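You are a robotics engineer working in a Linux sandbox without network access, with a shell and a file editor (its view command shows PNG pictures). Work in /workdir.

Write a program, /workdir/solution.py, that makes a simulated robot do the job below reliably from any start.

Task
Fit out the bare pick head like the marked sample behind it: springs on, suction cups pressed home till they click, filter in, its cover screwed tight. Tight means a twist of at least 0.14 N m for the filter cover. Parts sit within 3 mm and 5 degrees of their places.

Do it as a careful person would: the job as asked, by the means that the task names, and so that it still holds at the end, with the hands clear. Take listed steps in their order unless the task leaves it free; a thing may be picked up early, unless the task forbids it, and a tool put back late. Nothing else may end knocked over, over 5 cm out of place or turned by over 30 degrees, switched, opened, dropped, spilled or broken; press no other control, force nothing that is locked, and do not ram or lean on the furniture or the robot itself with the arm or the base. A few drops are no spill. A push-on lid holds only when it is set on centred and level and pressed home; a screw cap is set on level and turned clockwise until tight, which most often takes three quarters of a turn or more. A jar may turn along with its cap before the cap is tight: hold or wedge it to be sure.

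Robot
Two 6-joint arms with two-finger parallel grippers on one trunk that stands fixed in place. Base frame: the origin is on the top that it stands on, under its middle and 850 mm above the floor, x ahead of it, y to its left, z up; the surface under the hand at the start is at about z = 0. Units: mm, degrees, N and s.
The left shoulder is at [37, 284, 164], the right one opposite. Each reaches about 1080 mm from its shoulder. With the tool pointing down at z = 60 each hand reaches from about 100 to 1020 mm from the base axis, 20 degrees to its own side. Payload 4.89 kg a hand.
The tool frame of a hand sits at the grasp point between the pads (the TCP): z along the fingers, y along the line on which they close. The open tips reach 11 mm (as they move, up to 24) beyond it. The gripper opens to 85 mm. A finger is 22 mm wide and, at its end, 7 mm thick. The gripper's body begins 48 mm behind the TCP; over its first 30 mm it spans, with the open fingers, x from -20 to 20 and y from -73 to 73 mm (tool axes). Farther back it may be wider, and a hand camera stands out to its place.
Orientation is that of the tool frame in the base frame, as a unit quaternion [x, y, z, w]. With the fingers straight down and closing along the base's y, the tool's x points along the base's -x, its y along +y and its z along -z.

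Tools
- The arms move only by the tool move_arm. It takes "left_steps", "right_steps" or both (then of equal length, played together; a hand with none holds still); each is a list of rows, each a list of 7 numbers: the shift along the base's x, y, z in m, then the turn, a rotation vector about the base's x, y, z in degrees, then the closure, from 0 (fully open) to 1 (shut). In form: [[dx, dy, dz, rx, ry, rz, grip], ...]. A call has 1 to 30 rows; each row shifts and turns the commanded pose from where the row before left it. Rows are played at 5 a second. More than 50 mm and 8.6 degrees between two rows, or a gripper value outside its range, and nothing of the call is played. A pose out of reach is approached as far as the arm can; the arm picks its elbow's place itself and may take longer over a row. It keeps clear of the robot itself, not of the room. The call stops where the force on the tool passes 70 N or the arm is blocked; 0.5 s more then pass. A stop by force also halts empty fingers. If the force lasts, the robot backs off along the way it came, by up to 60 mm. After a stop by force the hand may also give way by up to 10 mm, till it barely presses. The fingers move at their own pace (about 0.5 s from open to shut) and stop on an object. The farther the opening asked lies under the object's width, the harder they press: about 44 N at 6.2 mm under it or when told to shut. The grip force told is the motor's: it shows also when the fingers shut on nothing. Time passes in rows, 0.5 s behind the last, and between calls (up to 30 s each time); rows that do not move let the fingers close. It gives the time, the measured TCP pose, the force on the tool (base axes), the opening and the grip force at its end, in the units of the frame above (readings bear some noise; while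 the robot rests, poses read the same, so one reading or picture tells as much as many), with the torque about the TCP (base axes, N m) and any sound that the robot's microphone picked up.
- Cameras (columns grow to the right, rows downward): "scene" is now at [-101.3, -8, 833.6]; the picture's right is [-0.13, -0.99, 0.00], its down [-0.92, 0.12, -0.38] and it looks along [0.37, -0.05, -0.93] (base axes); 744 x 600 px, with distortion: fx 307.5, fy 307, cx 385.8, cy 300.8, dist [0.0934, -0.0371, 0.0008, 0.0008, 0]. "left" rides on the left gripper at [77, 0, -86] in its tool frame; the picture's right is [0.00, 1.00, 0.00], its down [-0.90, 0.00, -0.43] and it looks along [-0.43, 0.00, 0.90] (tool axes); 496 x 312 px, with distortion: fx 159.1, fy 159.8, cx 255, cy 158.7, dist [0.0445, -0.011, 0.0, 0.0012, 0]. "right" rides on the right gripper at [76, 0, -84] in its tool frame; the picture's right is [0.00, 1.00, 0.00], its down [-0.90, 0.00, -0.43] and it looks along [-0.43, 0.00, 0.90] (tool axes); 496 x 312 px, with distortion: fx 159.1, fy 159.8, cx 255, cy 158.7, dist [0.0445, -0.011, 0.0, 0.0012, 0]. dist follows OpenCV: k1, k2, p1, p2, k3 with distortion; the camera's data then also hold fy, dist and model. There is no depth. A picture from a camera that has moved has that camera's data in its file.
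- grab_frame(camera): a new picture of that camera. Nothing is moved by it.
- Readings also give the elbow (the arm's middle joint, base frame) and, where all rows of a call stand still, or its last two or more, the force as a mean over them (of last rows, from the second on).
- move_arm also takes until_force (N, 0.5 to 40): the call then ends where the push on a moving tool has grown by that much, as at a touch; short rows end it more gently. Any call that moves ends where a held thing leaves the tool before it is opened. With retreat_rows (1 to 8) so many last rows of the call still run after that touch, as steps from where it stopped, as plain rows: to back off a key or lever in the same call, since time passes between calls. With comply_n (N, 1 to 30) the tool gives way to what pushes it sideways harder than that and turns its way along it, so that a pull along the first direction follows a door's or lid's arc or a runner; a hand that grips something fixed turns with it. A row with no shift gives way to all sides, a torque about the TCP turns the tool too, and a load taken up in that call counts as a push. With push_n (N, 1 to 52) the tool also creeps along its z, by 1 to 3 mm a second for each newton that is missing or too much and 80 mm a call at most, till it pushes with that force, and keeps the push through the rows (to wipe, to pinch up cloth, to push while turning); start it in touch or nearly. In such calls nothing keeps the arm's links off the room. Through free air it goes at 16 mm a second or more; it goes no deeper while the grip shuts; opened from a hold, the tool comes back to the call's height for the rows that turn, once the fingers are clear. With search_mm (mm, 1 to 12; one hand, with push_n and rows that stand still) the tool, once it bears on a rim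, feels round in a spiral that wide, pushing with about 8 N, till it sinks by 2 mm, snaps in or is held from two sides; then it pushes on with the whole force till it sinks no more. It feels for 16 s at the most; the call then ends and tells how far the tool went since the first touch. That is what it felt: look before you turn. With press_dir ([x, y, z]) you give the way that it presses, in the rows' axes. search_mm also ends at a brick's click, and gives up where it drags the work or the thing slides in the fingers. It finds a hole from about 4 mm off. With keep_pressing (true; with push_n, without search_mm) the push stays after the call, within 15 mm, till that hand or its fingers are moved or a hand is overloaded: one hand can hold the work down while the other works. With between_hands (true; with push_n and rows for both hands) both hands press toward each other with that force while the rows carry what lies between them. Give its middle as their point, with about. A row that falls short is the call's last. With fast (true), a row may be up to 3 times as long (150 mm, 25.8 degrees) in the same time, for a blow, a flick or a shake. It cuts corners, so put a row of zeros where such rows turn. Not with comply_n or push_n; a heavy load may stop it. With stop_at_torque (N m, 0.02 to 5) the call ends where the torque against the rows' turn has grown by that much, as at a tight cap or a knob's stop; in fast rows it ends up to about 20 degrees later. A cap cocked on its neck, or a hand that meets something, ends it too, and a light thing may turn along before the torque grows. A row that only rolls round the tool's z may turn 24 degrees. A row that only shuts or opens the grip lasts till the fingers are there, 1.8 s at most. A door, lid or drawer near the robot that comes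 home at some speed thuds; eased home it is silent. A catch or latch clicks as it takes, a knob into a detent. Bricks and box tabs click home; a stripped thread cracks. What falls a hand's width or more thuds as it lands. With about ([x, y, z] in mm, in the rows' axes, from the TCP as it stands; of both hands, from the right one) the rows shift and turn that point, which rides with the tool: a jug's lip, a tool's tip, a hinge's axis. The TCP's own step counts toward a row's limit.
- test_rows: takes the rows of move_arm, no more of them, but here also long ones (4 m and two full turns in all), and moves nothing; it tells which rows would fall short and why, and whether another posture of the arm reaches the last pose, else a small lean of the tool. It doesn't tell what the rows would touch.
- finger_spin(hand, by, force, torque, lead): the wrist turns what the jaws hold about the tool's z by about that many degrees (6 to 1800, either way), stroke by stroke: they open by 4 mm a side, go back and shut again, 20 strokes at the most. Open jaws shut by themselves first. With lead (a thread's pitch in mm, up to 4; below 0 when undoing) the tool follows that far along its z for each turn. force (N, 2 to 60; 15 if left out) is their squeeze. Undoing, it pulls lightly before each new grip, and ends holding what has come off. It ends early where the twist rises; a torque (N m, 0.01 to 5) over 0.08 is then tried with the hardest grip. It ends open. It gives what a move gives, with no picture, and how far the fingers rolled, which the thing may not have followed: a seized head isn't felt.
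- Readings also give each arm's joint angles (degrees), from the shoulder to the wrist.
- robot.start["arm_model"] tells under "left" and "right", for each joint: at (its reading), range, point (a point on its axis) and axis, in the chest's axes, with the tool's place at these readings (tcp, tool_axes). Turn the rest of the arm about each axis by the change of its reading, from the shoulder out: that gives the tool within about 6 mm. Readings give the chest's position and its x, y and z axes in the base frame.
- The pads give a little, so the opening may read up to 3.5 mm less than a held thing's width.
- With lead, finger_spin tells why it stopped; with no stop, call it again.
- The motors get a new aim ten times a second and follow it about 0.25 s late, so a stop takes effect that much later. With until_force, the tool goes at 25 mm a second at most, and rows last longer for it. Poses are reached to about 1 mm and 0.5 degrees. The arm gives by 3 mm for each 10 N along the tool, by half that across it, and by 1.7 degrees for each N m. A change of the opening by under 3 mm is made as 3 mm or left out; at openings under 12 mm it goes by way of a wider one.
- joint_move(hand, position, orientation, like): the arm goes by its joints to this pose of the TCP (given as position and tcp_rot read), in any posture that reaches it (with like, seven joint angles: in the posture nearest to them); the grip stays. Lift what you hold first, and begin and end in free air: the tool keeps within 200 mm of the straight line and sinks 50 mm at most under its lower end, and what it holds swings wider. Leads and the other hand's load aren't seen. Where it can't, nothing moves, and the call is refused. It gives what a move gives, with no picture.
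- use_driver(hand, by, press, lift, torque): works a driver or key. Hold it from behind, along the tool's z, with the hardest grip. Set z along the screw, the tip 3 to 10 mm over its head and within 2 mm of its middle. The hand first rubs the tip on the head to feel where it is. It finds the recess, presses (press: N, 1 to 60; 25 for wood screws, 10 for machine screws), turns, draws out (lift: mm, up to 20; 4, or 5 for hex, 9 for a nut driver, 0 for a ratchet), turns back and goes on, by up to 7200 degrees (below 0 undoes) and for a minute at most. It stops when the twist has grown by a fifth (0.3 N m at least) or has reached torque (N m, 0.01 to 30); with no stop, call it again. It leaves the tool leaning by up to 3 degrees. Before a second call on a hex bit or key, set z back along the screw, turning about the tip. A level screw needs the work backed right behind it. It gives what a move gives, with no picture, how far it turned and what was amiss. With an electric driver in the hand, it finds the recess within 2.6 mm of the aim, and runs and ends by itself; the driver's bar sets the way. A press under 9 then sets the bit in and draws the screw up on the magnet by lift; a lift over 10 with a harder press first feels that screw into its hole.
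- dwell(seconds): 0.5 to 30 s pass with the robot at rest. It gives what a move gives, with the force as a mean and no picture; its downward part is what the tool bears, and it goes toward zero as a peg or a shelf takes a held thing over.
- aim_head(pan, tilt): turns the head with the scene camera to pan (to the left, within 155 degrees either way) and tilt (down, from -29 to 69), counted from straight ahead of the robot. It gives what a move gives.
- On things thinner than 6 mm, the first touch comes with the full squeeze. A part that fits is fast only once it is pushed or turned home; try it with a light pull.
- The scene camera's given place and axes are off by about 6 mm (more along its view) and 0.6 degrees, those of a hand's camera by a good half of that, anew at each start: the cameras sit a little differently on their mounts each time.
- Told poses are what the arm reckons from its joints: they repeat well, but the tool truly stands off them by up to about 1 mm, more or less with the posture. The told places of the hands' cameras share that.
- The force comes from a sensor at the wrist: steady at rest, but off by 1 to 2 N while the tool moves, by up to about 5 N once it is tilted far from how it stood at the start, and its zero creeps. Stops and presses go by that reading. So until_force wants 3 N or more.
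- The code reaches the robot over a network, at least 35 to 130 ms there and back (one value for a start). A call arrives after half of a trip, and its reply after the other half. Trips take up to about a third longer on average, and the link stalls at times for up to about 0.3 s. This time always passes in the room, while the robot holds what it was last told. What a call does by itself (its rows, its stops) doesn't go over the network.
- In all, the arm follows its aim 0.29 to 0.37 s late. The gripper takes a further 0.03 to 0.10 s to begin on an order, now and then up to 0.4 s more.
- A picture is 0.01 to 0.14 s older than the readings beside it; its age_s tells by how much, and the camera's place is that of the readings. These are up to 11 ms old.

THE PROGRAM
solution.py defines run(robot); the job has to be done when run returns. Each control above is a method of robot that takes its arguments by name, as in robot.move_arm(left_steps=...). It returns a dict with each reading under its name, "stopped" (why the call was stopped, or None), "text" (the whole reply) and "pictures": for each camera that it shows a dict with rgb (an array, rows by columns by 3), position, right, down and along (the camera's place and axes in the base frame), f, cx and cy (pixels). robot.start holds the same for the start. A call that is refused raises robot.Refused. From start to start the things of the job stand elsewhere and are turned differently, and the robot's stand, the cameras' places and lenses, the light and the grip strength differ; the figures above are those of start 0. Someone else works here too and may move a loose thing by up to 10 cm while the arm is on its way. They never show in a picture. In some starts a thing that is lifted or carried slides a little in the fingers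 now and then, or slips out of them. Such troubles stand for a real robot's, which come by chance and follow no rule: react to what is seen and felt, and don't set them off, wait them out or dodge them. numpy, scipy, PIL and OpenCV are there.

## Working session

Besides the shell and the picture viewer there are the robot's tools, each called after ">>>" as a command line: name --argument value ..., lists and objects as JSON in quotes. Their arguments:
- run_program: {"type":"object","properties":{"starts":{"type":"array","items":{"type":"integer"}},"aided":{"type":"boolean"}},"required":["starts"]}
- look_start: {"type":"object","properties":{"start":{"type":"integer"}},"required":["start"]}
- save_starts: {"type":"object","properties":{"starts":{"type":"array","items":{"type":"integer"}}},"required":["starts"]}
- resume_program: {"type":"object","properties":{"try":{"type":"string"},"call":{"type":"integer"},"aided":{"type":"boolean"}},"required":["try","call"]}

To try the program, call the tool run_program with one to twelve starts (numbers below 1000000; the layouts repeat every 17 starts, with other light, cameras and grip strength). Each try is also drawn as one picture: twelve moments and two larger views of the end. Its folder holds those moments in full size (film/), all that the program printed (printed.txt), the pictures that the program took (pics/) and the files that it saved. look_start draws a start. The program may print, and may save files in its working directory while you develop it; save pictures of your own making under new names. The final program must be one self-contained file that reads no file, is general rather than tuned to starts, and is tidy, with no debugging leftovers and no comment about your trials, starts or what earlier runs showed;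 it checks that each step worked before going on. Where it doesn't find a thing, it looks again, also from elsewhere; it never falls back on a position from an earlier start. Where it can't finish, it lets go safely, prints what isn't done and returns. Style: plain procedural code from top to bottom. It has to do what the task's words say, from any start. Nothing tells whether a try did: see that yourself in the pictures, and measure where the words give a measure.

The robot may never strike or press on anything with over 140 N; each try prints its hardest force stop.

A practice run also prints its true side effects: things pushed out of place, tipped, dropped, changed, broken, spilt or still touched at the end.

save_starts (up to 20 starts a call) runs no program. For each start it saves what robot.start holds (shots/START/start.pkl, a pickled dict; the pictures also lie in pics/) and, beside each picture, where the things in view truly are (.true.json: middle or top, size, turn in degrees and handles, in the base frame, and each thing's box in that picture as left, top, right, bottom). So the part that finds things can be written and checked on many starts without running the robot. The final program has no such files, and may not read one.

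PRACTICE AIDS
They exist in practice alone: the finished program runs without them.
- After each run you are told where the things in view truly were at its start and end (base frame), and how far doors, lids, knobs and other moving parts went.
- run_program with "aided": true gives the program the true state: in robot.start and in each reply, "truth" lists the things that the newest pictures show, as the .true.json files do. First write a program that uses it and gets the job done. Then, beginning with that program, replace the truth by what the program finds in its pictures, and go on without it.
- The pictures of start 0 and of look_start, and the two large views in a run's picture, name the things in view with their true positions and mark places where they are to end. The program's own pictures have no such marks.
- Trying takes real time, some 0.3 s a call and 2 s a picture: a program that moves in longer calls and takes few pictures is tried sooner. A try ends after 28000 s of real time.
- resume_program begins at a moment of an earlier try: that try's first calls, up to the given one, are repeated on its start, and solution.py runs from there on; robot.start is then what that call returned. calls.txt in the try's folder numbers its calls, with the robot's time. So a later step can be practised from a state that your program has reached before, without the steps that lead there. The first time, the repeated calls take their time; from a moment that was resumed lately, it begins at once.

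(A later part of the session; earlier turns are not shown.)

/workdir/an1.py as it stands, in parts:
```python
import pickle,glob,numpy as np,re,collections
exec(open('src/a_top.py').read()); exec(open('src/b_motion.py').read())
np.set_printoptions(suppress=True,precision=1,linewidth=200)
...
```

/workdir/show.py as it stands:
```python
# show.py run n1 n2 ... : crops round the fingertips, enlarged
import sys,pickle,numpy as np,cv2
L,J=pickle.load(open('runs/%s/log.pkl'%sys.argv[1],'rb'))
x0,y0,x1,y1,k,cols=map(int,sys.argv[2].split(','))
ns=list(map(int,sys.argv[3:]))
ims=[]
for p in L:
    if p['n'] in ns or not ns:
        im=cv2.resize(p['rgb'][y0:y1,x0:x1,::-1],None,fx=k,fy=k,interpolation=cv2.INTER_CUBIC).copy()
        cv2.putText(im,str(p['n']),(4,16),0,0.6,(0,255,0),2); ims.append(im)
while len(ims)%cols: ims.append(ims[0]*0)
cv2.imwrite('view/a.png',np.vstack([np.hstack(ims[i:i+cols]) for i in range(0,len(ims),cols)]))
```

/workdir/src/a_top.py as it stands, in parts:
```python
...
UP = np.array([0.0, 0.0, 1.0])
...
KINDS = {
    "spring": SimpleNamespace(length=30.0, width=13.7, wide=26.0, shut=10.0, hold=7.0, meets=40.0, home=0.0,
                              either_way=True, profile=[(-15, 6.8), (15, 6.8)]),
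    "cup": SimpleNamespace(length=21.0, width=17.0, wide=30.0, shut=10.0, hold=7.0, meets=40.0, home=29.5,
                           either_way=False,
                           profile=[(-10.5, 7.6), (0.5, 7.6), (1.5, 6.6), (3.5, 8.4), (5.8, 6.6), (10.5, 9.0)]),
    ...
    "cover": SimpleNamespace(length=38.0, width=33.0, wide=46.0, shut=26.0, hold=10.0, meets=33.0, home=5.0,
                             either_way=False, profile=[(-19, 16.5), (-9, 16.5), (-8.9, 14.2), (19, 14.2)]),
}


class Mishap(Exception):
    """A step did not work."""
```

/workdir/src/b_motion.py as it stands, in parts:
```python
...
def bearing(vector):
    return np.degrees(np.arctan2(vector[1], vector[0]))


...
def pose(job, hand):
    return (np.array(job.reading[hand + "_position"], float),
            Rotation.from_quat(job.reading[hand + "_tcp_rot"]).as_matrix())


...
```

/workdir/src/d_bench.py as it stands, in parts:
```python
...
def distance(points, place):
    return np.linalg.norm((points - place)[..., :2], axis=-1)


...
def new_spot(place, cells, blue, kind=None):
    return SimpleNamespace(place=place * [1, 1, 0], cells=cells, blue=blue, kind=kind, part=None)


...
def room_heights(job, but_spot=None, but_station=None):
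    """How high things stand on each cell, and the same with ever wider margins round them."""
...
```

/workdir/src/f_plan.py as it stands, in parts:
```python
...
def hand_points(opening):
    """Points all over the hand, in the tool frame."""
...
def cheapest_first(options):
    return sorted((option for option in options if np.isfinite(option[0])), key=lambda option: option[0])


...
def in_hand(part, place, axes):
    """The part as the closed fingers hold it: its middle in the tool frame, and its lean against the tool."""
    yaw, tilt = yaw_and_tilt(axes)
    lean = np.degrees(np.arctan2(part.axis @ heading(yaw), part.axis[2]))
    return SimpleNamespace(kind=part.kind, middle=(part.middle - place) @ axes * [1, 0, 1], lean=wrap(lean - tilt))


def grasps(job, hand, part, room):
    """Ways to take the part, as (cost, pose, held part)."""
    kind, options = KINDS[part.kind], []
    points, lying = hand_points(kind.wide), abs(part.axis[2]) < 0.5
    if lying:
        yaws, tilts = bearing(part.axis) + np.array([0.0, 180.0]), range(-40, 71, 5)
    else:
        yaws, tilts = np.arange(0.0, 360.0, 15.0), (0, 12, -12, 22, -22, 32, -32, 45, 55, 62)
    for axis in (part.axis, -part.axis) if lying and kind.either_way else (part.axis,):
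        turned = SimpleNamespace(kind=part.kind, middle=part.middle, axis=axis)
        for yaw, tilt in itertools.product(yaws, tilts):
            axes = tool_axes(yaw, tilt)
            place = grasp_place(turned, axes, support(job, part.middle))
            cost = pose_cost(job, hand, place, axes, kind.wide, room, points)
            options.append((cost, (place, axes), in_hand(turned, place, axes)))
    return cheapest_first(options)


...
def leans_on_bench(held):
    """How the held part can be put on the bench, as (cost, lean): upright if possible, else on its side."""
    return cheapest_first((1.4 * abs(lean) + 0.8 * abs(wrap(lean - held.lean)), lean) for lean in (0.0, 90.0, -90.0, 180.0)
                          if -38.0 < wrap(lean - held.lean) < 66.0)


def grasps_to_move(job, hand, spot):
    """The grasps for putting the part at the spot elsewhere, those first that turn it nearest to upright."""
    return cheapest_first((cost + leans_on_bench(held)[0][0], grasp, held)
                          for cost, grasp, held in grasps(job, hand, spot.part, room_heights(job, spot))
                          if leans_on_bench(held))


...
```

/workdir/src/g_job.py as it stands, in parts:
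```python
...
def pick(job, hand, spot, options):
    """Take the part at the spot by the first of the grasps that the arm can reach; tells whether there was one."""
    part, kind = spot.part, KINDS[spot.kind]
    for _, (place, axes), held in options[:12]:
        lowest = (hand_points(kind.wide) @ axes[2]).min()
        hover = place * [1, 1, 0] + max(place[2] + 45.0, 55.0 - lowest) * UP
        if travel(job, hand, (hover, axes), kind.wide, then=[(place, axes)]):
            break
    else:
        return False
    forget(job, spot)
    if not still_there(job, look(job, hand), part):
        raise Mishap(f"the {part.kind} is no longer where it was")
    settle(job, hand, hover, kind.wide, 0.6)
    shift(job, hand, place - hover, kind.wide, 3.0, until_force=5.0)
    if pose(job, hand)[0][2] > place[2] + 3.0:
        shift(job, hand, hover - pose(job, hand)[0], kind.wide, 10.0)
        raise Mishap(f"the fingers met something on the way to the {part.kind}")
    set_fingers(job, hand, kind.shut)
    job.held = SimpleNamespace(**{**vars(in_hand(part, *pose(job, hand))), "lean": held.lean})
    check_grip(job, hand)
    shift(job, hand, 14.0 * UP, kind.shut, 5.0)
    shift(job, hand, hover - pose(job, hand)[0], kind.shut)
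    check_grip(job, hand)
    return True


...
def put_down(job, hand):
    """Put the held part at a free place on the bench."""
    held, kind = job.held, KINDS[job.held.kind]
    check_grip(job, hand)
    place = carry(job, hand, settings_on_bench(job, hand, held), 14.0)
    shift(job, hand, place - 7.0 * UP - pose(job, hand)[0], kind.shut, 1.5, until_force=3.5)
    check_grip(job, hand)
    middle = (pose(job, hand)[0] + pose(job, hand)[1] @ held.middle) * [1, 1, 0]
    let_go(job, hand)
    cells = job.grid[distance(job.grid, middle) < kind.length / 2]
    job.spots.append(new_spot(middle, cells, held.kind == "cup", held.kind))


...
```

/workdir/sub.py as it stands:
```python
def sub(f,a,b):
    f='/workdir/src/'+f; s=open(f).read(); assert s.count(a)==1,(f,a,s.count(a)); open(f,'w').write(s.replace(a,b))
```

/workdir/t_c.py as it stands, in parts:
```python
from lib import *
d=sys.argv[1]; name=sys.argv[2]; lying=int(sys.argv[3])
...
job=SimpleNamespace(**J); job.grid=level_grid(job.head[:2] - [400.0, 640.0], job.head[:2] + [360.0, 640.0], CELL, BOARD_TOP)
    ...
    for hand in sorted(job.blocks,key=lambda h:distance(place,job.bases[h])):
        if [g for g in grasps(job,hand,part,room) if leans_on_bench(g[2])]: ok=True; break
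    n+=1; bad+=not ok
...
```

View /workdir/view/a.png

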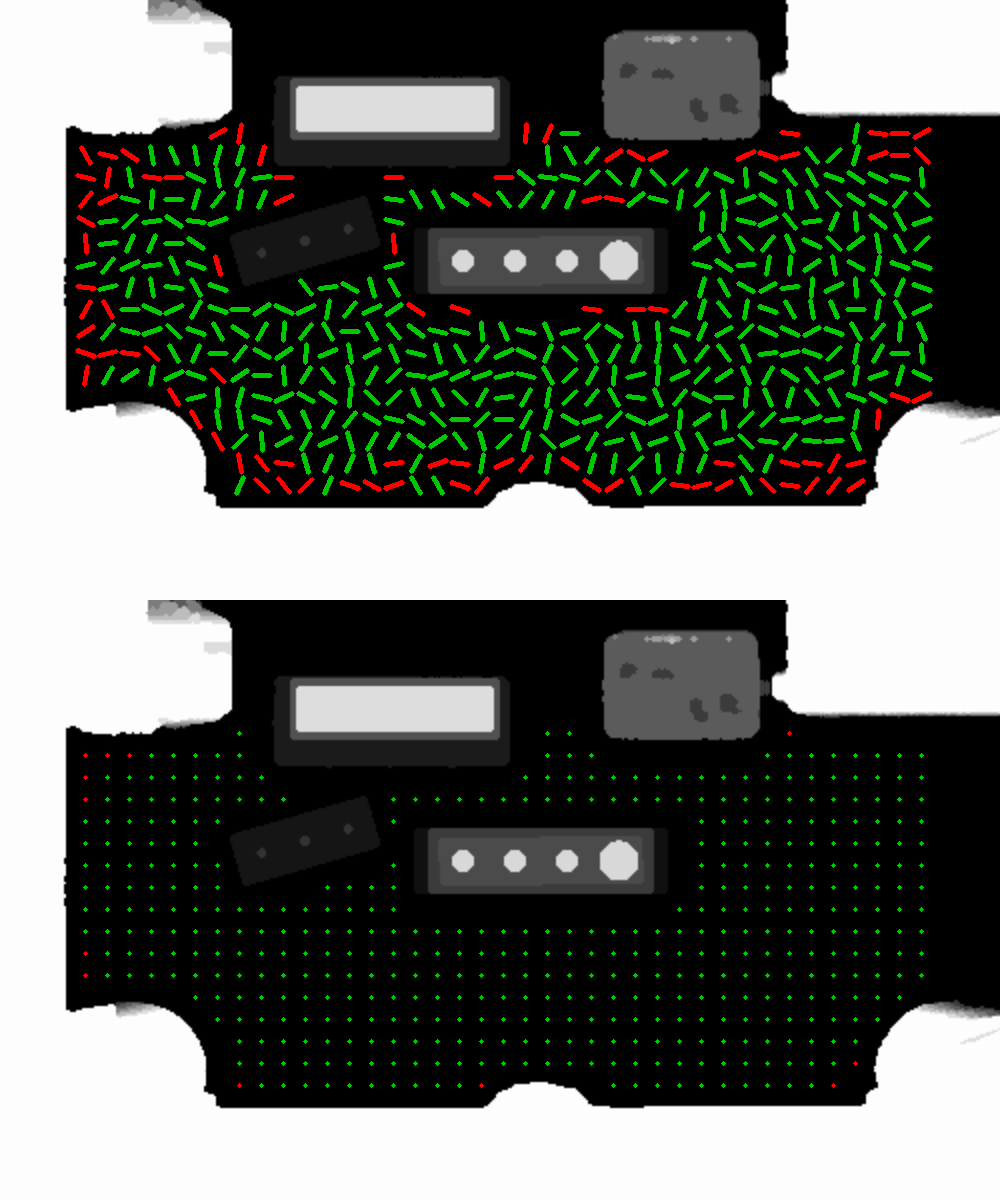

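```bash
cd /workdir && python - <<'E'
from sub import sub
sub('a_top.py','''                             either_way=False, profile=[(-19, 16.5), (-9, 16.5), (-8.9, 14.2), (19, 14.2)]),
}
''','''                             either_way=False, profile=[(-19, 16.5), (-9, 16.5), (-8.9, 14.2), (19, 14.2)]),
}
# A lying part that is taken by its two ends is handled like a short, wide one that stands.
ENDWISE = " held by its ends"
KINDS.update({name + ENDWISE: SimpleNamespace(length=kind.width, width=kind.length, wide=kind.length + 14.0,
                                              shut=kind.length - 5.0, hold=kind.width / 2) for name, kind in KINDS.items()})
''')
sub('f_plan.py','''def grasps(job, hand, part, room):
    """Ways to take the part, as (cost, pose, held part)."""
    kind, options = KINDS[part.kind], []
    points, lying = hand_points(kind.wide), abs(part.axis[2]) < 0.5
    if lying:
        yaws, tilts = bearing(part.axis) + np.array([0.0, 180.0]), range(-40, 71, 5)
    else:
        yaws, tilts = np.arange(0.0, 360.0, 15.0), (0, 12, -12, 22, -22, 32, -32, 45, 55, 62)
''','''def grasps(job, hand, part, room, yaws=range(0, 360, 15)):
    """Ways to take the part, as (cost, pose, held part)."""
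    kind, tilts, options = KINDS[part.kind], (0, 12, -12, 22, -22, 32, -32, 45, 55, 62), []
    points, lying = hand_points(kind.wide), abs(part.axis[2]) < 0.5
    if lying:
        yaws, tilts = bearing(part.axis) + np.array([0.0, 180.0]), range(-40, 71, 5)
''')
sub('f_plan.py','''    return cheapest_first((cost + leans_on_bench(held)[0][0], grasp, held)
                          for cost, grasp, held in grasps(job, hand, spot.part, room_heights(job, spot))
                          if leans_on_bench(held))
''','''    part, room = spot.part, room_heights(job, spot)
    options = cheapest_first((cost + leans_on_bench(held)[0][0], grasp, held)
                             for cost, grasp, held in grasps(job, hand, part, room) if leans_on_bench(held))
    if abs(part.axis[2]) > 0.5:
        return options
    endwise = SimpleNamespace(kind=part.kind + ENDWISE, middle=part.middle, axis=UP)
    return options[:8] + grasps(job, hand, endwise, room, bearing(part.axis) + np.array([90.0, -90.0]))
''')
sub('g_job.py','''    part, kind = spot.part, KINDS[spot.kind]
    for _, (place, axes), held in options[:12]:
''','''    part = spot.part
    for _, (place, axes), held in options[:12]:
        kind = KINDS[held.kind]
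''')
sub('g_job.py','''    job.held = SimpleNamespace(**{**vars(in_hand(part, *pose(job, hand))), "lean": held.lean})
''','''    job.held = SimpleNamespace(kind=held.kind, middle=in_hand(part, *pose(job, hand)).middle, lean=held.lean)
''')
sub('g_job.py','''    cells = job.grid[distance(job.grid, middle) < kind.length / 2]
    job.spots.append(new_spot(middle, cells, held.kind == "cup", held.kind))
''','''    cells, name = job.grid[distance(job.grid, middle) < max(kind.length, kind.width) / 2], held.kind.removesuffix(ENDWISE)
    job.spots.append(new_spot(middle, cells, name == "cup", name))
''')
E
sed -i 's/        if \[g for g in grasps(job,hand,part,room) if leans_on_bench(g\[2\])\]: ok=True; break/        if grasps_to_move(job,hand,SimpleNamespace(part=part)): ok=True; break/; s/^rng=/room_heights=lambda *a: room\nrng=/; s/^from lib import \*/exec(open("lib.py").read())/' t_c.py
(python t_c.py 020_start24 spring 1 a & python t_c.py 020_start24 cover 1 b; wait); python -c "
import cv2,numpy as np
cv2.imwrite('/workdir/view/a.png',np.vstack([cv2.imread('/workdir/view/%s.png'%n)[:520] for n in 'ab']))"; ./build.sh
```

```text
417 24
479 46
```

View /workdir/view/a.png

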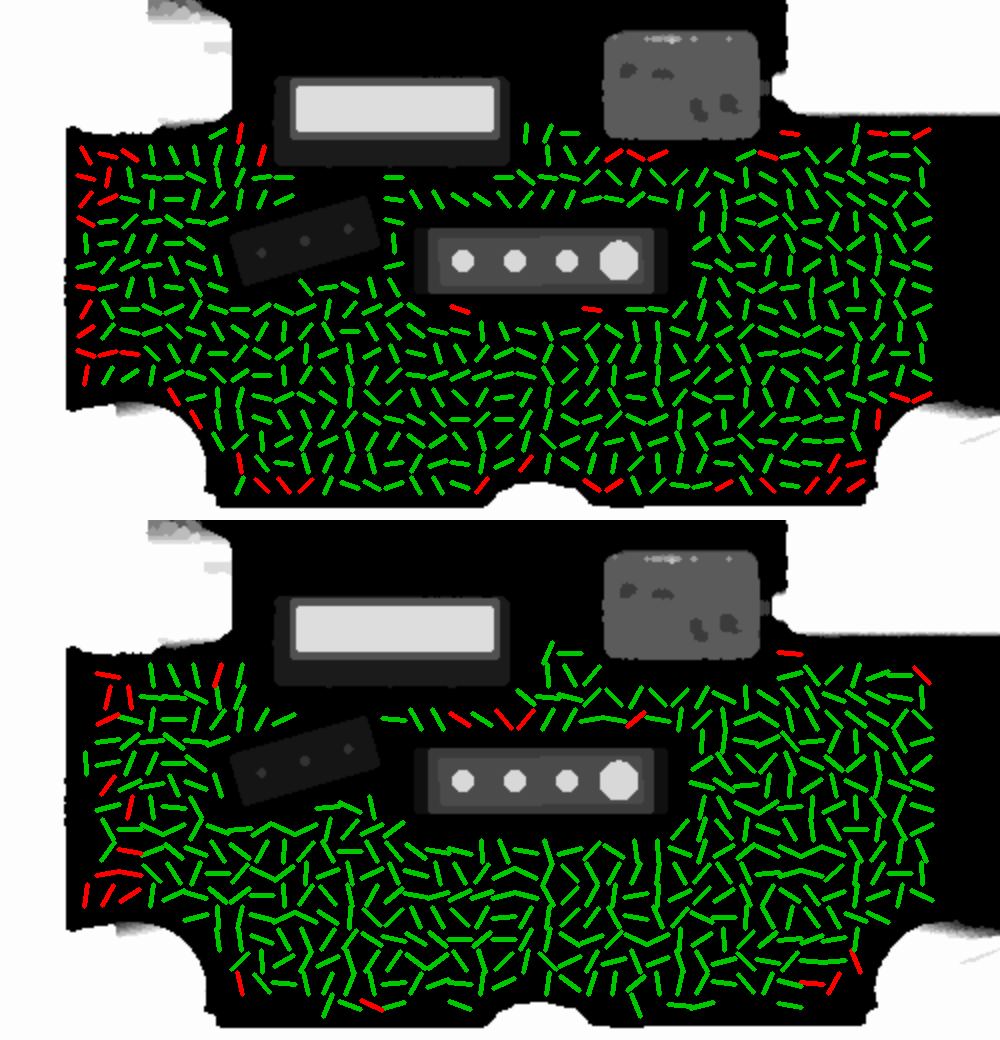

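>>> run_program --starts '[24,29,52,53,54,55,56,57]' --aided true

```text
start 24: the program ran to its end; ended at 687 s after 443 calls; force stops 0; side effects: none; picture: runs/022_start24/film.png
truly, at the start (base frame, mm): spindle spring middle [252.0, 354.0, 15.0], turned 110.0 degrees; spindle spring middle [295.0, 236.0, 23.0], turned -74.0 degrees; spindle spring middle [316.0, 151.0, 7.0], turned 16.0 degrees; filter cartridge middle [183.0, 227.0, 13.0], turned 169.0 degrees; suction cup middle [159.0, -126.0, 10.0], turned -59.0 degrees; suction cup middle [259.0, -260.0, 10.0], turned 42.0 degrees; filter cover middle [332.0, -207.0, 19.0], turned -99.0 degrees; main switch middle [528.0, -295.0, 66.0], turned to 90.0 degrees (shut 0.0, open 90.0); start button middle [462.0, -295.0, 62.0], slid to -0.0 (shut 0.0, open 4.0); copper contact middle [500.0, 388.0, 5.0], turned -95.0 degrees; copper contact middle [500.0, 354.0, 5.0], turned 81.0 degrees; copper contact middle [500.0, 421.0, 5.0], turned 81.0 degrees; blue parts tray middle [470.0, 405.0, 14.0], turned -90.0 degrees; copper contact middle [470.0, 389.0, 5.0], turned -81.0 degrees; copper contact middle [470.0, 354.0, 5.0], turned 97.0 degrees; tarnished contact middle [465.0, -125.0, 5.0], turned 80.0 degrees
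truly, at the end (base frame, mm): spindle spring middle [275.0, 78.0, 43.0], turned -120.0 degrees; spindle spring middle [275.0, -26.0, 43.0], turned -57.0 degrees; filter cartridge middle [274.0, -78.0, 48.0], turned 138.0 degrees; suction cup middle [275.0, 78.0, 68.0], turned -59.0 degrees; suction cup middle [275.0, 26.0, 68.0], turned 90.0 degrees; suction cup middle [275.0, -26.0, 68.0], turned -60.0 degrees; filter cover middle [275.0, -78.0, 47.0], turned -68.0 degrees; emergency stop middle [460.0, -560.0, 78.0], slid to 0.0 (shut 0.0, open 8.0); parts scale tare button middle [394.0, -995.0, 19.0], slid to -0.0 (shut 0.0, open 2.0)
truly, parts that move: main switch turns from 0 (shut) to 90 (open) degrees: 90 at the start, 90 to 90 on the way, 90 at the end; start button slides from 0 (shut) to 4 (open) mm: -0 at the start, -0 to -0 on the way, -0 at the end; emergency stop slides from 0 (shut) to 8 (open) mm: 0 at the start, 0 to 0 on the way, 0 at the end; stop button slides from 0 (shut) to 4 (open) mm: -0 at the start, -0 to -0 on the way, -0 at the end; speed dial turns from -60 (shut) to 60 (open) degrees: 0 at the start, 0 to 0 on the way, 0 at the end; direction switch turns from -45 (shut) to 45 (open) degrees: 45 at the start, 45 to 45 on the way, 45 at the end; zero button slides from 0 (shut) to 4 (open) mm: -0 at the start, -0 to -0 on the way, -0 at the end; hood lamp switch turns from 0 (shut) to 90 (open) degrees: 90 at the start, 90 to 90 on the way, 90 at the end
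the spring is no longer where it was; trying again

start 29: the program ran to its end; ended at 1033 s after 915 calls; force stops 0; side effects: none; picture: runs/022_start29/film.png
truly, at the start (base frame, mm): spindle spring middle [277.0, 654.0, 15.0], turned -159.0 degrees; spindle spring middle [269.0, 541.0, 23.0], turned -82.0 degrees; spindle spring middle [338.0, 392.0, 15.0], turned 104.0 degrees; filter cartridge middle [123.0, 685.0, 13.0], turned -32.0 degrees; suction cup middle [355.0, 229.0, 10.0], turned -175.0 degrees; suction cup middle [364.0, 120.0, 10.0], turned -115.0 degrees; suction cup middle [110.0, 4.0, 10.0], turned 95.0 degrees; filter cover middle [362.0, 45.0, 19.0], turned -145.0 degrees; start button middle [462.0, 5.0, 62.0], slid to -0.0 (shut 0.0, open 4.0); main switch middle [528.0, 5.0, 66.0], turned to 90.0 degrees (shut 0.0, open 90.0); stop button middle [462.0, -75.0, 62.0], slid to -0.0 (shut 0.0, open 4.0); speed dial middle [528.0, -75.0, 66.0], turned to 0.0 degrees (shut -60.0, open 60.0); zero button middle [462.0, -155.0, 62.0], slid to -0.0 (shut 0.0, open 4.0); direction switch middle [528.0, -155.0, 66.0], turned to 45.0 degrees (shut -45.0, open 45.0); tarnished contact middle [438.0, 111.0, 5.0], turned 86.0 degrees; tarnished contact middle [430.0, 143.0, 5.0], turned -90.0 degrees
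truly, at the end (base frame, mm): spindle spring middle [275.0, 326.0, 43.0], turned -174.0 degrees; spindle spring middle [275.0, 378.0, 43.0], turned -83.0 degrees; spindle spring middle [275.0, 274.0, 43.0], turned 14.0 degrees; filter cartridge middle [123.0, 685.0, 13.0], turned -32.0 degrees; suction cup middle [275.0, 326.0, 68.0], turned -147.0 degrees; suction cup middle [275.0, 378.0, 68.0], turned -42.0 degrees; suction cup middle [48.0, -52.0, 10.0], turned 98.0 degrees; filter cover middle [362.0, 45.0, 19.0], turned -145.0 degrees; steel parts dish middle [260.0, -840.0, 21.0], turned -90.0 degrees; parts scale tare button middle [394.0, -695.0, 19.0], slid to -0.0 (shut 0.0, open 2.0); peg board middle [269.0, 541.0, 9.0], turned -82.0 degrees; copper contact middle [440.0, 690.0, 5.0], turned -92.0 degrees; copper contact middle [440.0, 656.0, 5.0], turned 81.0 degrees; blue parts tray middle [470.0, 705.0, 14.0], turned -90.0 degrees; copper contact middle [470.0, 689.0, 5.0], turned -81.0 degrees; copper contact middle [470.0, 654.0, 5.0], turned 97.0 degrees
truly, parts that move: start button slides from 0 (shut) to 4 (open) mm: -0 at the start, -0 to -0 on the way, -0 at the end; main switch turns from 0 (shut) to 90 (open) degrees: 90 at the start, 90 to 90 on the way, 90 at the end; stop button slides from 0 (shut) to 4 (open) mm: -0 at the start, -0 to -0 on the way, -0 at the end; speed dial turns from -60 (shut) to 60 (open) degrees: 0 at the start, 0 to 0 on the way, 0 at the end; zero button slides from 0 (shut) to 4 (open) mm: -0 at the start, -0 to -0 on the way, -0 at the end; direction switch turns from -45 (shut) to 45 (open) degrees: 45 at the start, 45 to 45 on the way, 45 at the end; parts scale tare button slides from 0 (shut) to 2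 (open) mm: -0 at the start, -0 to -0 on the way, -0 at the end; emergency stop slides from 0 (shut) to 8 (open) mm: 0 at the start, 0 to 0 on the way, 0 at the end
the cup is no longer where it was; trying again
no cup is to be seen within reach; trying again
no cup is to be seen within reach; trying again
no cup is to be seen within reach; trying again
no cup is to be seen within reach; trying again
no cup is to be seen within reach; trying again
no cup is to be seen within reach; trying again
no cup is to be seen within reach; trying again
no cup is to be seen within reach; trying again
Stopped: the cup could not be fitted. Not fitted: cup, filter, cover.

start 52: the program ran to its end; ended at 534 s after 357 calls; force stops 0; side effects: none; picture: runs/022_start52/film.png
truly, at the start (base frame, mm): spindle spring middle [300.0, 289.0, 23.0], turned -85.0 degrees; spindle spring middle [293.0, 241.0, 23.0], turned 44.0 degrees; filter cartridge middle [116.0, 220.0, 13.0], turned 110.0 degrees; suction cup middle [176.0, -160.0, 10.0], turned -90.0 degrees; suction cup middle [318.0, -220.0, 10.0], turned -71.0 degrees; suction cup middle [237.0, -124.0, 10.0], turned -97.0 degrees; filter cover middle [353.0, -81.0, 19.0], turned -92.0 degrees; tarnished contact middle [465.0, -41.0, 5.0], turned -95.0 degrees; main switch middle [528.0, -245.0, 66.0], turned to 90.0 degrees (shut 0.0, open 90.0); tarnished contact middle [465.0, -75.0, 5.0], turned 80.0 degrees; yellow rework tray middle [450.0, -90.0, 14.0], turned -90.0 degrees; copper contact middle [675.0, -19.0, 7.0], turned -91.0 degrees; start button middle [462.0, -245.0, 62.0], slid to -0.0 (shut 0.0, open 4.0); tarnished contact middle [430.0, -107.0, 5.0], turned -90.0 degrees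; tarnished contact middle [438.0, -139.0, 5.0], turned 86.0 degrees; copper contact middle [500.0, 505.0, 5.0], turned -90.0 degrees
truly, at the end (base frame, mm): spindle spring middle [275.0, 24.0, 43.0], turned 0.0 degrees; spindle spring middle [275.0, 128.0, 43.0], turned -1.0 degrees; filter cartridge middle [274.0, -28.0, 48.0], turned 110.0 degrees; suction cup middle [275.0, 24.0, 68.0], turned -75.0 degrees; suction cup middle [275.0, 76.0, 68.0], turned -39.0 degrees; suction cup middle [275.0, 128.0, 68.0], turned -70.0 degrees; filter cover middle [275.0, -28.0, 47.0], turned -61.0 degrees; parts scale tare button middle [394.0, -945.0, 19.0], slid to -0.0 (shut 0.0, open 2.0); parts scale middle [480.0, -890.0, 9.0], turned -90.0 degrees
truly, parts that move: main switch turns from 0 (shut) to 90 (open) degrees: 90 at the start, 90 to 90 on the way, 90 at the end; start button slides from 0 (shut) to 4 (open) mm: -0 at the start, -0 to -0 on the way, -0 at the end; parts scale tare button slides from 0 (shut) to 2 (open) mm: -0 at the start, -0 to -0 on the way, -0 at the end; stop button slides from 0 (shut) to 4 (open) mm: -0 at the start, -0 to -0 on the way, -0 at the end; speed dial turns from -60 (shut) to 60 (open) degrees: 0 at the start, 0 to 0 on the way, 0 at the end; direction switch turns from -45 (shut) to 45 (open) degrees: 45 at the start, 45 to 45 on the way, 45 at the end; zero button slides from 0 (shut) to 4 (open) mm: -0 at the start, -0 to -0 on the way, -0 at the end; emergency stop slides from 0 (shut) to 8 (open) mm: 0 at the start, 0 to 0 on the way, 0 at the end

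start 53: the program ran to its end; ended at 665 s after 426 calls; force stops 0; side effects: none; picture: runs/022_start53/film.png
truly, at the start (base frame, mm): spindle spring middle [202.0, 248.0, 23.0], turned -91.0 degrees; spindle spring middle [204.0, 169.0, 23.0], turned 138.0 degrees; spindle spring middle [123.0, 49.0, 15.0], turned 18.0 degrees; filter cartridge middle [341.0, -47.0, 13.0], turned 27.0 degrees; suction cup middle [149.0, -114.0, 10.0], turned 137.0 degrees; suction cup middle [120.0, -193.0, 10.0], turned -127.0 degrees; suction cup middle [196.0, -287.0, 10.0], turned -79.0 degrees; filter cover middle [334.0, -191.0, 19.0], turned -156.0 degrees; main switch middle [528.0, -295.0, 66.0], turned to 90.0 degrees (shut 0.0, open 90.0); start button middle [462.0, -295.0, 62.0], slid to -0.0 (shut 0.0, open 4.0); speed dial middle [528.0, -375.0, 66.0], turned to 0.0 degrees (shut -60.0, open 60.0); stop button middle [462.0, -375.0, 62.0], slid to -0.0 (shut 0.0, open 4.0); direction switch middle [528.0, -455.0, 66.0], turned to 45.0 degrees (shut -45.0, open 45.0); tarnished contact middle [438.0, -189.0, 5.0], turned 86.0 degrees; zero button middle [462.0, -455.0, 62.0], slid to -0.0 (shut 0.0, open 4.0); yellow rework tray middle [450.0, -140.0, 14.0], turned -90.0 degrees
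truly, at the end (base frame, mm): spindle spring middle [275.0, 26.0, 43.0], turned -151.0 degrees; spindle spring middle [275.0, 78.0, 43.0], turned 109.0 degrees; spindle spring middle [275.0, -26.0, 43.0], turned 63.0 degrees; filter cartridge middle [274.0, -78.0, 48.0], turned 58.0 degrees; suction cup middle [275.0, 78.0, 68.0], turned 138.0 degrees; suction cup middle [275.0, 26.0, 68.0], turned -121.0 degrees; suction cup middle [275.0, -26.0, 68.0], turned -49.0 degrees; filter cover middle [275.0, -78.0, 47.0], turned -120.0 degrees; emergency stop middle [460.0, -560.0, 78.0], slid to 0.0 (shut 0.0, open 8.0); parts scale tare button middle [394.0, -995.0, 19.0], slid to -0.0 (shut 0.0, open 2.0)
truly, parts that move: main switch turns from 0 (shut) to 90 (open) degrees: 90 at the start, 90 to 90 on the way, 90 at the end; start button slides from 0 (shut) to 4 (open) mm: -0 at the start, -0 to -0 on the way, -0 at the end; speed dial turns from -60 (shut) to 60 (open) degrees: 0 at the start, 0 to 0 on the way, 0 at the end; stop button slides from 0 (shut) to 4 (open) mm: -0 at the start, -0 to -0 on the way, -0 at the end; direction switch turns from -45 (shut) to 45 (open) degrees: 45 at the start, 45 to 45 on the way, 45 at the end; zero button slides from 0 (shut) to 4 (open) mm: -0 at the start, -0 to -0 on the way, -0 at the end; emergency stop slides from 0 (shut) to 8 (open) mm: 0 at the start, 0 to 0 on the way, 0 at the end; hood lamp switch turns from 0 (shut) to 90 (open) degrees: 90 at the start, 90 to 90 on the way, 90 at the end
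the cup does not go on; trying again

start 54: the program ran to its end; ended at 566 s after 360 calls; force stops 0; side effects: none; picture: runs/022_start54/film.png
truly, at the start (base frame, mm): spindle spring middle [257.0, 447.0, 15.0], turned 155.0 degrees; spindle spring middle [135.0, 195.0, 23.0], turned -91.0 degrees; filter cartridge middle [361.0, 389.0, 13.0], turned 165.0 degrees; suction cup middle [115.0, -43.0, 10.0], turned -96.0 degrees; suction cup middle [221.0, -132.0, 10.0], turned -93.0 degrees; suction cup middle [301.0, -121.0, 10.0], turned -72.0 degrees; filter cover middle [352.0, -179.0, 19.0], turned -25.0 degrees; blue parts tray middle [470.0, 455.0, 14.0], turned -90.0 degrees; copper contact middle [470.0, 471.0, 5.0], turned 85.0 degrees; copper contact middle [500.0, 471.0, 5.0], turned 81.0 degrees; copper contact middle [470.0, 506.0, 5.0], turned -80.0 degrees; copper contact middle [500.0, 505.0, 5.0], turned -90.0 degrees; copper contact middle [470.0, 439.0, 5.0], turned -81.0 degrees; copper contact middle [440.0, 471.0, 5.0], turned 86.0 degrees; copper contact middle [500.0, 438.0, 5.0], turned -95.0 degrees; copper contact middle [440.0, 503.0, 5.0], turned -84.0 degrees
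truly, at the end (base frame, mm): spindle spring middle [275.0, 24.0, 43.0], turned -160.0 degrees; spindle spring middle [275.0, 76.0, 43.0], turned 32.0 degrees; spindle spring middle [275.0, 128.0, 43.0], turned -104.0 degrees; filter cartridge middle [274.0, -28.0, 48.0], turned 89.0 degrees; suction cup middle [275.0, 128.0, 68.0], turned -165.0 degrees; suction cup middle [275.0, 24.0, 68.0], turned -69.0 degrees; suction cup middle [275.0, 76.0, 68.0], turned -69.0 degrees; filter cover middle [275.0, -28.0, 47.0], turned 3.0 degrees; parts scale tare button middle [394.0, -945.0, 19.0], slid to -0.0 (shut 0.0, open 2.0); parts scale middle [480.0, -890.0, 9.0], turned -90.0 degrees
truly, parts that move: start button slides from 0 (shut) to 4 (open) mm: -0 at the start, -0 to -0 on the way, -0 at the end; main switch turns from 0 (shut) to 90 (open) degrees: 90 at the start, 90 to 90 on the way, 90 at the end; stop button slides from 0 (shut) to 4 (open) mm: -0 at the start, -0 to -0 on the way, -0 at the end; speed dial turns from -60 (shut) to 60 (open) degrees: 0 at the start, 0 to 0 on the way, 0 at the end; zero button slides from 0 (shut) to 4 (open) mm: -0 at the start, -0 to -0 on the way, -0 at the end; direction switch turns from -45 (shut) to 45 (open) degrees: 45 at the start, 45 to 45 on the way, 45 at the end; emergency stop slides from 0 (shut) to 8 (open) mm: 0 at the start, 0 to 0 on the way, 0 at the end; hood lamp switch turns from 0 (shut) to 90 (open) degrees: 90 at the start, 90 to 90 on the way, 90 at the end

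start 55: the program ran to its end; ended at 555 s after 345 calls; force stops 0; side effects: none; picture: runs/022_start55/film.png
truly, at the start (base frame, mm): spindle spring middle [239.0, 260.0, 23.0], turned -114.0 degrees; spindle spring middle [217.0, 204.0, 23.0], turned -105.0 degrees; spindle spring middle [203.0, 177.0, 23.0], turned -114.0 degrees; filter cartridge middle [314.0, 189.0, 13.0], turned -94.0 degrees; suction cup middle [186.0, -106.0, 10.0], turned -123.0 degrees; suction cup middle [236.0, -235.0, 10.0], turned -96.0 degrees; suction cup middle [199.0, -247.0, 10.0], turned 103.0 degrees; filter cover middle [271.0, -189.0, 19.0], turned 171.0 degrees; main switch middle [528.0, -295.0, 66.0], turned to 90.0 degrees (shut 0.0, open 90.0); start button middle [462.0, -295.0, 62.0], slid to -0.0 (shut 0.0, open 4.0); speed dial middle [528.0, -375.0, 66.0], turned to 0.0 degrees (shut -60.0, open 60.0); tarnished contact middle [465.0, -125.0, 5.0], turned 80.0 degrees; stop button middle [462.0, -375.0, 62.0], slid to -0.0 (shut 0.0, open 4.0); yellow rework tray middle [450.0, -140.0, 14.0], turned -90.0 degrees; tarnished contact middle [438.0, -189.0, 5.0], turned 86.0 degrees; copper contact middle [675.0, -69.0, 7.0], turned -91.0 degrees
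truly, at the end (base frame, mm): spindle spring middle [275.0, -27.0, 43.0], turned -175.0 degrees; filter cartridge middle [275.0, -79.0, 48.0], turned -138.0 degrees; suction cup middle [275.0, 78.0, 68.0], turned -118.0 degrees; suction cup middle [275.0, 26.0, 68.0], turned -61.0 degrees; suction cup middle [275.0, -26.0, 68.0], turned 146.0 degrees; filter cover middle [275.0, -78.0, 47.0], turned -159.0 degrees; emergency stop middle [460.0, -560.0, 78.0], slid to 0.0 (shut 0.0, open 8.0); parts scale tare button middle [394.0, -995.0, 19.0], slid to -0.0 (shut 0.0, open 2.0)
truly, parts that move: main switch turns from 0 (shut) to 90 (open) degrees: 90 at the start, 90 to 90 on the way, 90 at the end; start button slides from 0 (shut) to 4 (open) mm: -0 at the start, -0 to -0 on the way, -0 at the end; speed dial turns from -60 (shut) to 60 (open) degrees: 0 at the start, 0 to 0 on the way, 0 at the end; stop button slides from 0 (shut) to 4 (open) mm: -0 at the start, -0 to -0 on the way, -0 at the end; emergency stop slides from 0 (shut) to 8 (open) mm: 0 at the start, 0 to 0 on the way, 0 at the end; zero button slides from 0 (shut) to 4 (open) mm: -0 at the start, -0 to -0 on the way, -0 at the end; direction switch turns from -45 (shut) to 45 (open) degrees: 45 at the start, 45 to 45 on the way, 45 at the end; hood lamp switch turns from 0 (shut) to 90 (open) degrees: 90 at the start, 90 to 90 on the way, 90 at the end

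start 56: the program ran to its end; ended at 546 s after 370 calls; force stops 0; side effects: none; picture: runs/022_start56/film.png
truly, at the start (base frame, mm): spindle spring middle [331.0, 257.0, 23.0], turned -96.0 degrees; spindle spring middle [309.0, 227.0, 23.0], turned -78.0 degrees; spindle spring middle [233.0, 150.0, 15.0], turned -71.0 degrees; filter cartridge middle [150.0, 7.0, 13.0], turned 173.0 degrees; suction cup middle [207.0, -198.0, 10.0], turned -53.0 degrees; suction cup middle [279.0, -241.0, 10.0], turned -82.0 degrees; suction cup middle [262.0, -163.0, 10.0], turned 55.0 degrees; filter cover middle [186.0, -121.0, 19.0], turned -106.0 degrees; main switch middle [528.0, -295.0, 66.0], turned to 90.0 degrees (shut 0.0, open 90.0); speed dial middle [528.0, -375.0, 66.0], turned to 0.0 degrees (shut -60.0, open 60.0); start button middle [462.0, -295.0, 62.0], slid to -0.0 (shut 0.0, open 4.0); stop button middle [462.0, -375.0, 62.0], slid to -0.0 (shut 0.0, open 4.0); direction switch middle [528.0, -455.0, 66.0], turned to 45.0 degrees (shut -45.0, open 45.0); copper contact middle [675.0, -69.0, 7.0], turned -91.0 degrees; tarnished contact middle [438.0, -189.0, 5.0], turned 86.0 degrees; tarnished contact middle [465.0, -125.0, 5.0], turned 80.0 degrees
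truly, at the end (base frame, mm): spindle spring middle [275.0, 25.0, 43.0], turned -156.0 degrees; spindle spring middle [275.0, 77.0, 43.0], turned -168.0 degrees; spindle spring middle [275.0, -27.0, 43.0], turned -116.0 degrees; filter cartridge middle [274.0, -78.0, 48.0], turned 155.0 degrees; suction cup middle [275.0, 78.0, 68.0], turned -36.0 degrees; suction cup middle [275.0, 26.0, 68.0], turned -54.0 degrees; suction cup middle [275.0, -26.0, 68.0], turned 84.0 degrees; filter cover middle [275.0, -78.0, 47.0], turned -106.0 degrees; emergency stop middle [460.0, -560.0, 78.0], slid to 0.0 (shut 0.0, open 8.0); parts scale tare button middle [394.0, -995.0, 19.0], slid to -0.0 (shut 0.0, open 2.0)
truly, parts that move: main switch turns from 0 (shut) to 90 (open) degrees: 90 at the start, 90 to 90 on the way, 90 at the end; speed dial turns from -60 (shut) to 60 (open) degrees: 0 at the start, 0 to 0 on the way, 0 at the end; start button slides from 0 (shut) to 4 (open) mm: -0 at the start, -0 to -0 on the way, -0 at the end; stop button slides from 0 (shut) to 4 (open) mm: -0 at the start, -0 to -0 on the way, -0 at the end; direction switch turns from -45 (shut) to 45 (open) degrees: 45 at the start, 45 to 45 on the way, 45 at the end; emergency stop slides from 0 (shut) to 8 (open) mm: 0 at the start, 0 to 0 on the way, 0 at the end; zero button slides from 0 (shut) to 4 (open) mm: -0 at the start, -0 to -0 on the way, -0 at the end; hood lamp switch turns from 0 (shut) to 90 (open) degrees: 90 at the start, 90 to 90 on the way, 90 at the end

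start 57: the program ran to its end; ended at 676 s after 432 calls; force stops 0; side effects: none; picture: runs/022_start57/film.png
truly, at the start (base frame, mm): spindle spring middle [138.0, 228.0, 23.0], turned -13.0 degrees; spindle spring middle [172.0, 211.0, 23.0], turned -66.0 degrees; filter cartridge middle [311.0, 3.0, 13.0], turned -19.0 degrees; suction cup middle [138.0, 3.0, 10.0], turned -81.0 degrees; suction cup middle [103.0, -154.0, 10.0], turned -123.0 degrees; suction cup middle [197.0, -271.0, 10.0], turned -85.0 degrees; filter cover middle [264.0, -214.0, 19.0], turned -107.0 degrees; copper contact middle [450.0, 404.0, 5.0], turned 81.0 degrees; copper contact middle [450.0, 438.0, 5.0], turned -95.0 degrees; copper contact middle [420.0, 404.0, 5.0], turned 97.0 degrees; copper contact middle [450.0, 471.0, 5.0], turned 81.0 degrees; copper contact middle [420.0, 439.0, 5.0], turned -81.0 degrees; blue parts tray middle [420.0, 455.0, 14.0], turned -90.0 degrees; main switch middle [478.0, -245.0, 66.0], turned to 90.0 degrees (shut 0.0, open 90.0); copper contact middle [390.0, 406.0, 5.0], turned 81.0 degrees; copper contact middle [420.0, 471.0, 5.0], turned 85.0 degrees
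truly, at the end (base frame, mm): spindle spring middle [225.0, 24.0, 43.0], turned -5.0 degrees; filter cartridge middle [225.0, -28.0, 48.0], turned -49.0 degrees; suction cup middle [225.0, 128.0, 68.0], turned -167.0 degrees; suction cup middle [225.0, 76.0, 68.0], turned 163.0 degrees; suction cup middle [225.0, 24.0, 68.0], turned -53.0 degrees; filter cover middle [225.0, -28.0, 47.0], turned -78.0 degrees; parts scale tare button middle [344.0, -945.0, 19.0], slid to -0.0 (shut 0.0, open 2.0); parts scale middle [430.0, -890.0, 9.0], turned -90.0 degrees; emergency stop middle [410.0, -510.0, 78.0], slid to 0.0 (shut 0.0, open 8.0); steel parts dish middle [210.0, -1090.0, 21.0], turned -90.0 degrees
truly, parts that move: main switch turns from 0 (shut) to 90 (open) degrees: 90 at the start, 90 to 90 on the way, 90 at the end; start button slides from 0 (shut) to 4 (open) mm: -0 at the start, -0 to -0 on the way, -0 at the end; parts scale tare button slides from 0 (shut) to 2 (open) mm: -0 at the start, -0 to -0 on the way, -0 at the end; emergency stop slides from 0 (shut) to 8 (open) mm: 0 at the start, 0 to 0 on the way, 0 at the end; stop button slides from 0 (shut) to 4 (open) mm: -0 at the start, -0 to -0 on the way, -0 at the end; speed dial turns from -60 (shut) to 60 (open) degrees: 0 at the start, 0 to 0 on the way, 0 at the end; direction switch turns from -45 (shut) to 45 (open) degrees: 45 at the start, 45 to 45 on the way, 45 at the end; zero button slides from 0 (shut) to 4 (open) mm: -0 at the start, -0 to -0 on the way, -0 at the end
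the cup is not in the fingers; trying again
```

```bash
cd /workdir && python brief.py 022 | grep -v "inspect .* None" | grep -v "^   [0-9]* . [a-z]* ([-0-9,]*) up 1 tilt [-0-9]* w [0-9.]* | \[[0-9, ]*\] | on True" | cut -c1-250 | awk '/fetch RAISED/{c++; if(c>2) next} /on False|survey/{if(c>2) next} /==/{c=0} {print}'; grep -n "inspect" runs/022_start29/notes.txt | sed -n 6,24p | cut -c1-160; grep survey runs/022_start29/notes.txt | head -3
```

```text
== runs/022_start24
   survey #59-103
   # 170 pick RAISED Mishap('the spring is no longer where it was')
    | on False -1.659999966621399
   survey #173-217
   #231-238 t279 pick left <spring <spring [345.2  89.7   6.8] [-0.3  1.   0. ]>> -> True <spring held by its ends [ 0.3 -0.  18.5] 0.0> w 29.5 F 20 yaw 16 tilt 0
    | put down
   250 r spring (174,0) up 0 tilt -20 w 13.9 | [55, 50] | on True -0.14000000059604645
   #412-441 t681 screw_cover right -> None dev [0.55, 0.2]
== runs/022_start29
   survey #34-80
   # 169 pick RAISED Mishap('the cup is no longer where it was')
    | on False -1.5399999618530273
   survey #173-218
   # 300 fetch RAISED Mishap('no cup is to be seen within reach')
    | on False -1.5199999809265137
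   survey #303-348
   # 376 fetch RAISED Mishap('no cup is to be seen within reach')
    | on False -1.5099999904632568
   survey #379-445
== runs/022_start52
   survey #58-106
   #330-355 t528 screw_cover right -> None dev [0.37, 0.3]
== runs/022_start53
   survey #59-103
   187 r cup (120,-194) up 1 tilt 12 w 12.4 | ERR [-2.3, -0.4, 3.6] tilt 12
   # 223 mount RAISED Mishap('the cup does not go on')
    | put down
    | on False -1.6799999475479126
   survey #232-276
   #395-424 t659 screw_cover right -> None dev [0.94, 0.4]
== runs/022_start54
   survey #58-105
   #328-358 t560 screw_cover right -> None dev [0.39, 0.2]
== runs/022_start55
   survey #55-99
   188 r cup (185,-106) up 1 tilt -0 w 13.2 | ERR [-2.3, 0.1, -0.7] tilt 1 | [97, 88] | on True 0.5099999904632568
   300 r cover (269,-190) up 1 tilt -0 w 32.8 | ERR [-1.7, 0.2, 0.0] tilt 1 | [76] | on True -0.75
   #318-343 t549 screw_cover right -> None dev [0.49, 0.4]
== runs/022_start56
   survey #55-99
   #339-368 t540 screw_cover right -> None dev [0.41, 0.7]
== runs/022_start57
   survey #55-99
   # 204 pick RAISED Mishap('the cup is not in the fingers')
    | on False -1.4199999570846558
   survey #207-251
   #401-430 t669 screw_cover right -> None dev [0.41, 0.6]
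24:  #163-166 t211 inspect left -> True <cup [108.8   4.3  10.5] [0. 0. 1.]> at [108.8   4.3]
28:  #218-221 t275 inspect left -> True <cup [363.1 120.3  10.5] [0. 0. 1.]> at [363.1 120.3]
35:  #240-243 t306 inspect left -> True <cup [353.3 228.6  10.5] [0. 0. 1.]> at [353.3 228.6]
42:  #275-278 t350 inspect left -> True <filter [122.7 684.8  13. ] [0. 0. 1.]> at [122.7 684.8]
43:  #278-288 t361 inspect left -> True None at [  71.5 -330.5]
44:  #288-291 t366 inspect left -> True <cover [361.2  44.5  19. ] [0. 0. 1.]> at [361.2  44.5]
45:  #291-294 t370 inspect left -> True None at [274.9 497.5]
46:  #294-297 t373 inspect left -> True None at [268.6 542.1]
47:  #297-300 t375 inspect left -> True None at [262.3 586.7]
51:  #348-351 t430 inspect left -> True <filter [122.9 685.2  13. ] [0. 0. 1.]> at [122.9 685.2]
52:  #351-361 t442 inspect left -> True None at [  73.  -330.7]
53:  #361-364 t446 inspect left -> True <cover [360.9  44.6  19. ] [0. 0. 1.]> at [360.9  44.6]
54:  #364-367 t451 inspect left -> True None at [630.4 546.1]
55:  #367-370 t454 inspect left -> True None at [274.9 495.5]
56:  #370-373 t456 inspect left -> True None at [268.6 540.1]
57:  #373-376 t458 inspect left -> True None at [262.3 584.7]
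61:  #445-448 t536 inspect left -> True <filter [122.7 685.2  13. ] [0. 0. 1.]> at [122.7 685.2]
62:  #448-451 t544 inspect left -> True None at [ 48.4 -62. ]
63:  #451-463 t548 inspect left -> True None at [  61.6 -334. ]
 #34-80 t82 survey  -> None board ([268.6 540.1   8. ] 98.0) spots [(70, -330, 772), (108, 3, 420), (122, 684, 360), (269, 540, 188), (276, 653, 196), (338, 393, 192), (354, 228, 396), (362, 45, 896), (364, 120, 420), (274, 495, 0), (262, 584, 0)]
 #173-218 t259 survey  -> None board ([268.6 542.1   8. ] 98.0) spots [(71, -330, 832), (122, 684, 352), (361, 44, 916), (354, 228, 404), (364, 120, 424), (274, 497, 0), (268, 542, 0), (262, 586, 0)]
 #303-348 t419 survey  -> None board ([268.6 540.1   8. ] 98.0) spots [(72, -330, 768), (122, 685, 356), (362, 44, 900), (630, 546, 64), (274, 495, 0), (268, 540, 0), (262, 584, 0)]
```

```bash
cd /workdir && grep -n "48.4\|#44[0-9]-\|#379" runs/022_start29/notes.txt | cut -c1-260; python show.py 022_start29 0,0,496,312,2,1 451 && sed -n '/#186/,/#232/p' runs/022_start53/notes.txt | cut -c1-200 | head -30; sed -n '/#19[0-9]-/,/#207-/p' runs/022_start57/notes.txt | cut -c1-300 | head
```

```text
60: #379-445 t519 survey  -> None board ([268.6 540.1   8. ] 98.0) spots [(48, -62, 272), (61, -333, 200), (122, 685, 332), (362, 44, 996), (618, 530, 1088), (274, 495, 0), (268, 540, 0), (262, 584, 0)]
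61:  #445-448 t536 inspect left -> True <filter [122.7 685.2  13. ] [0. 0. 1.]> at [122.7 685.2]
62:  #448-451 t544 inspect left -> True None at [ 48.4 -62. ]
  #190-193 t236 inspect left -> True <cup [138.    2.9  10.5] [0. 0. 1.]> at [138.    2.9]
   # 204 pick RAISED Mishap('the cup is not in the fingers')
 #204-207 t257 is_on left cup 78.0 -> False dev -1.4199999570846558
 #207-251 t306 survey  -> None board ([125.3 259.7   8. ] 124.0) spots [(88, -47, 464), (102, -153, 468), (195, -269, 596), (187, 52, 168), (262, -215, 1016), (310, 3, 348), (150, 222, 0), (125, 259, 0), (100, 297, 0)]
```

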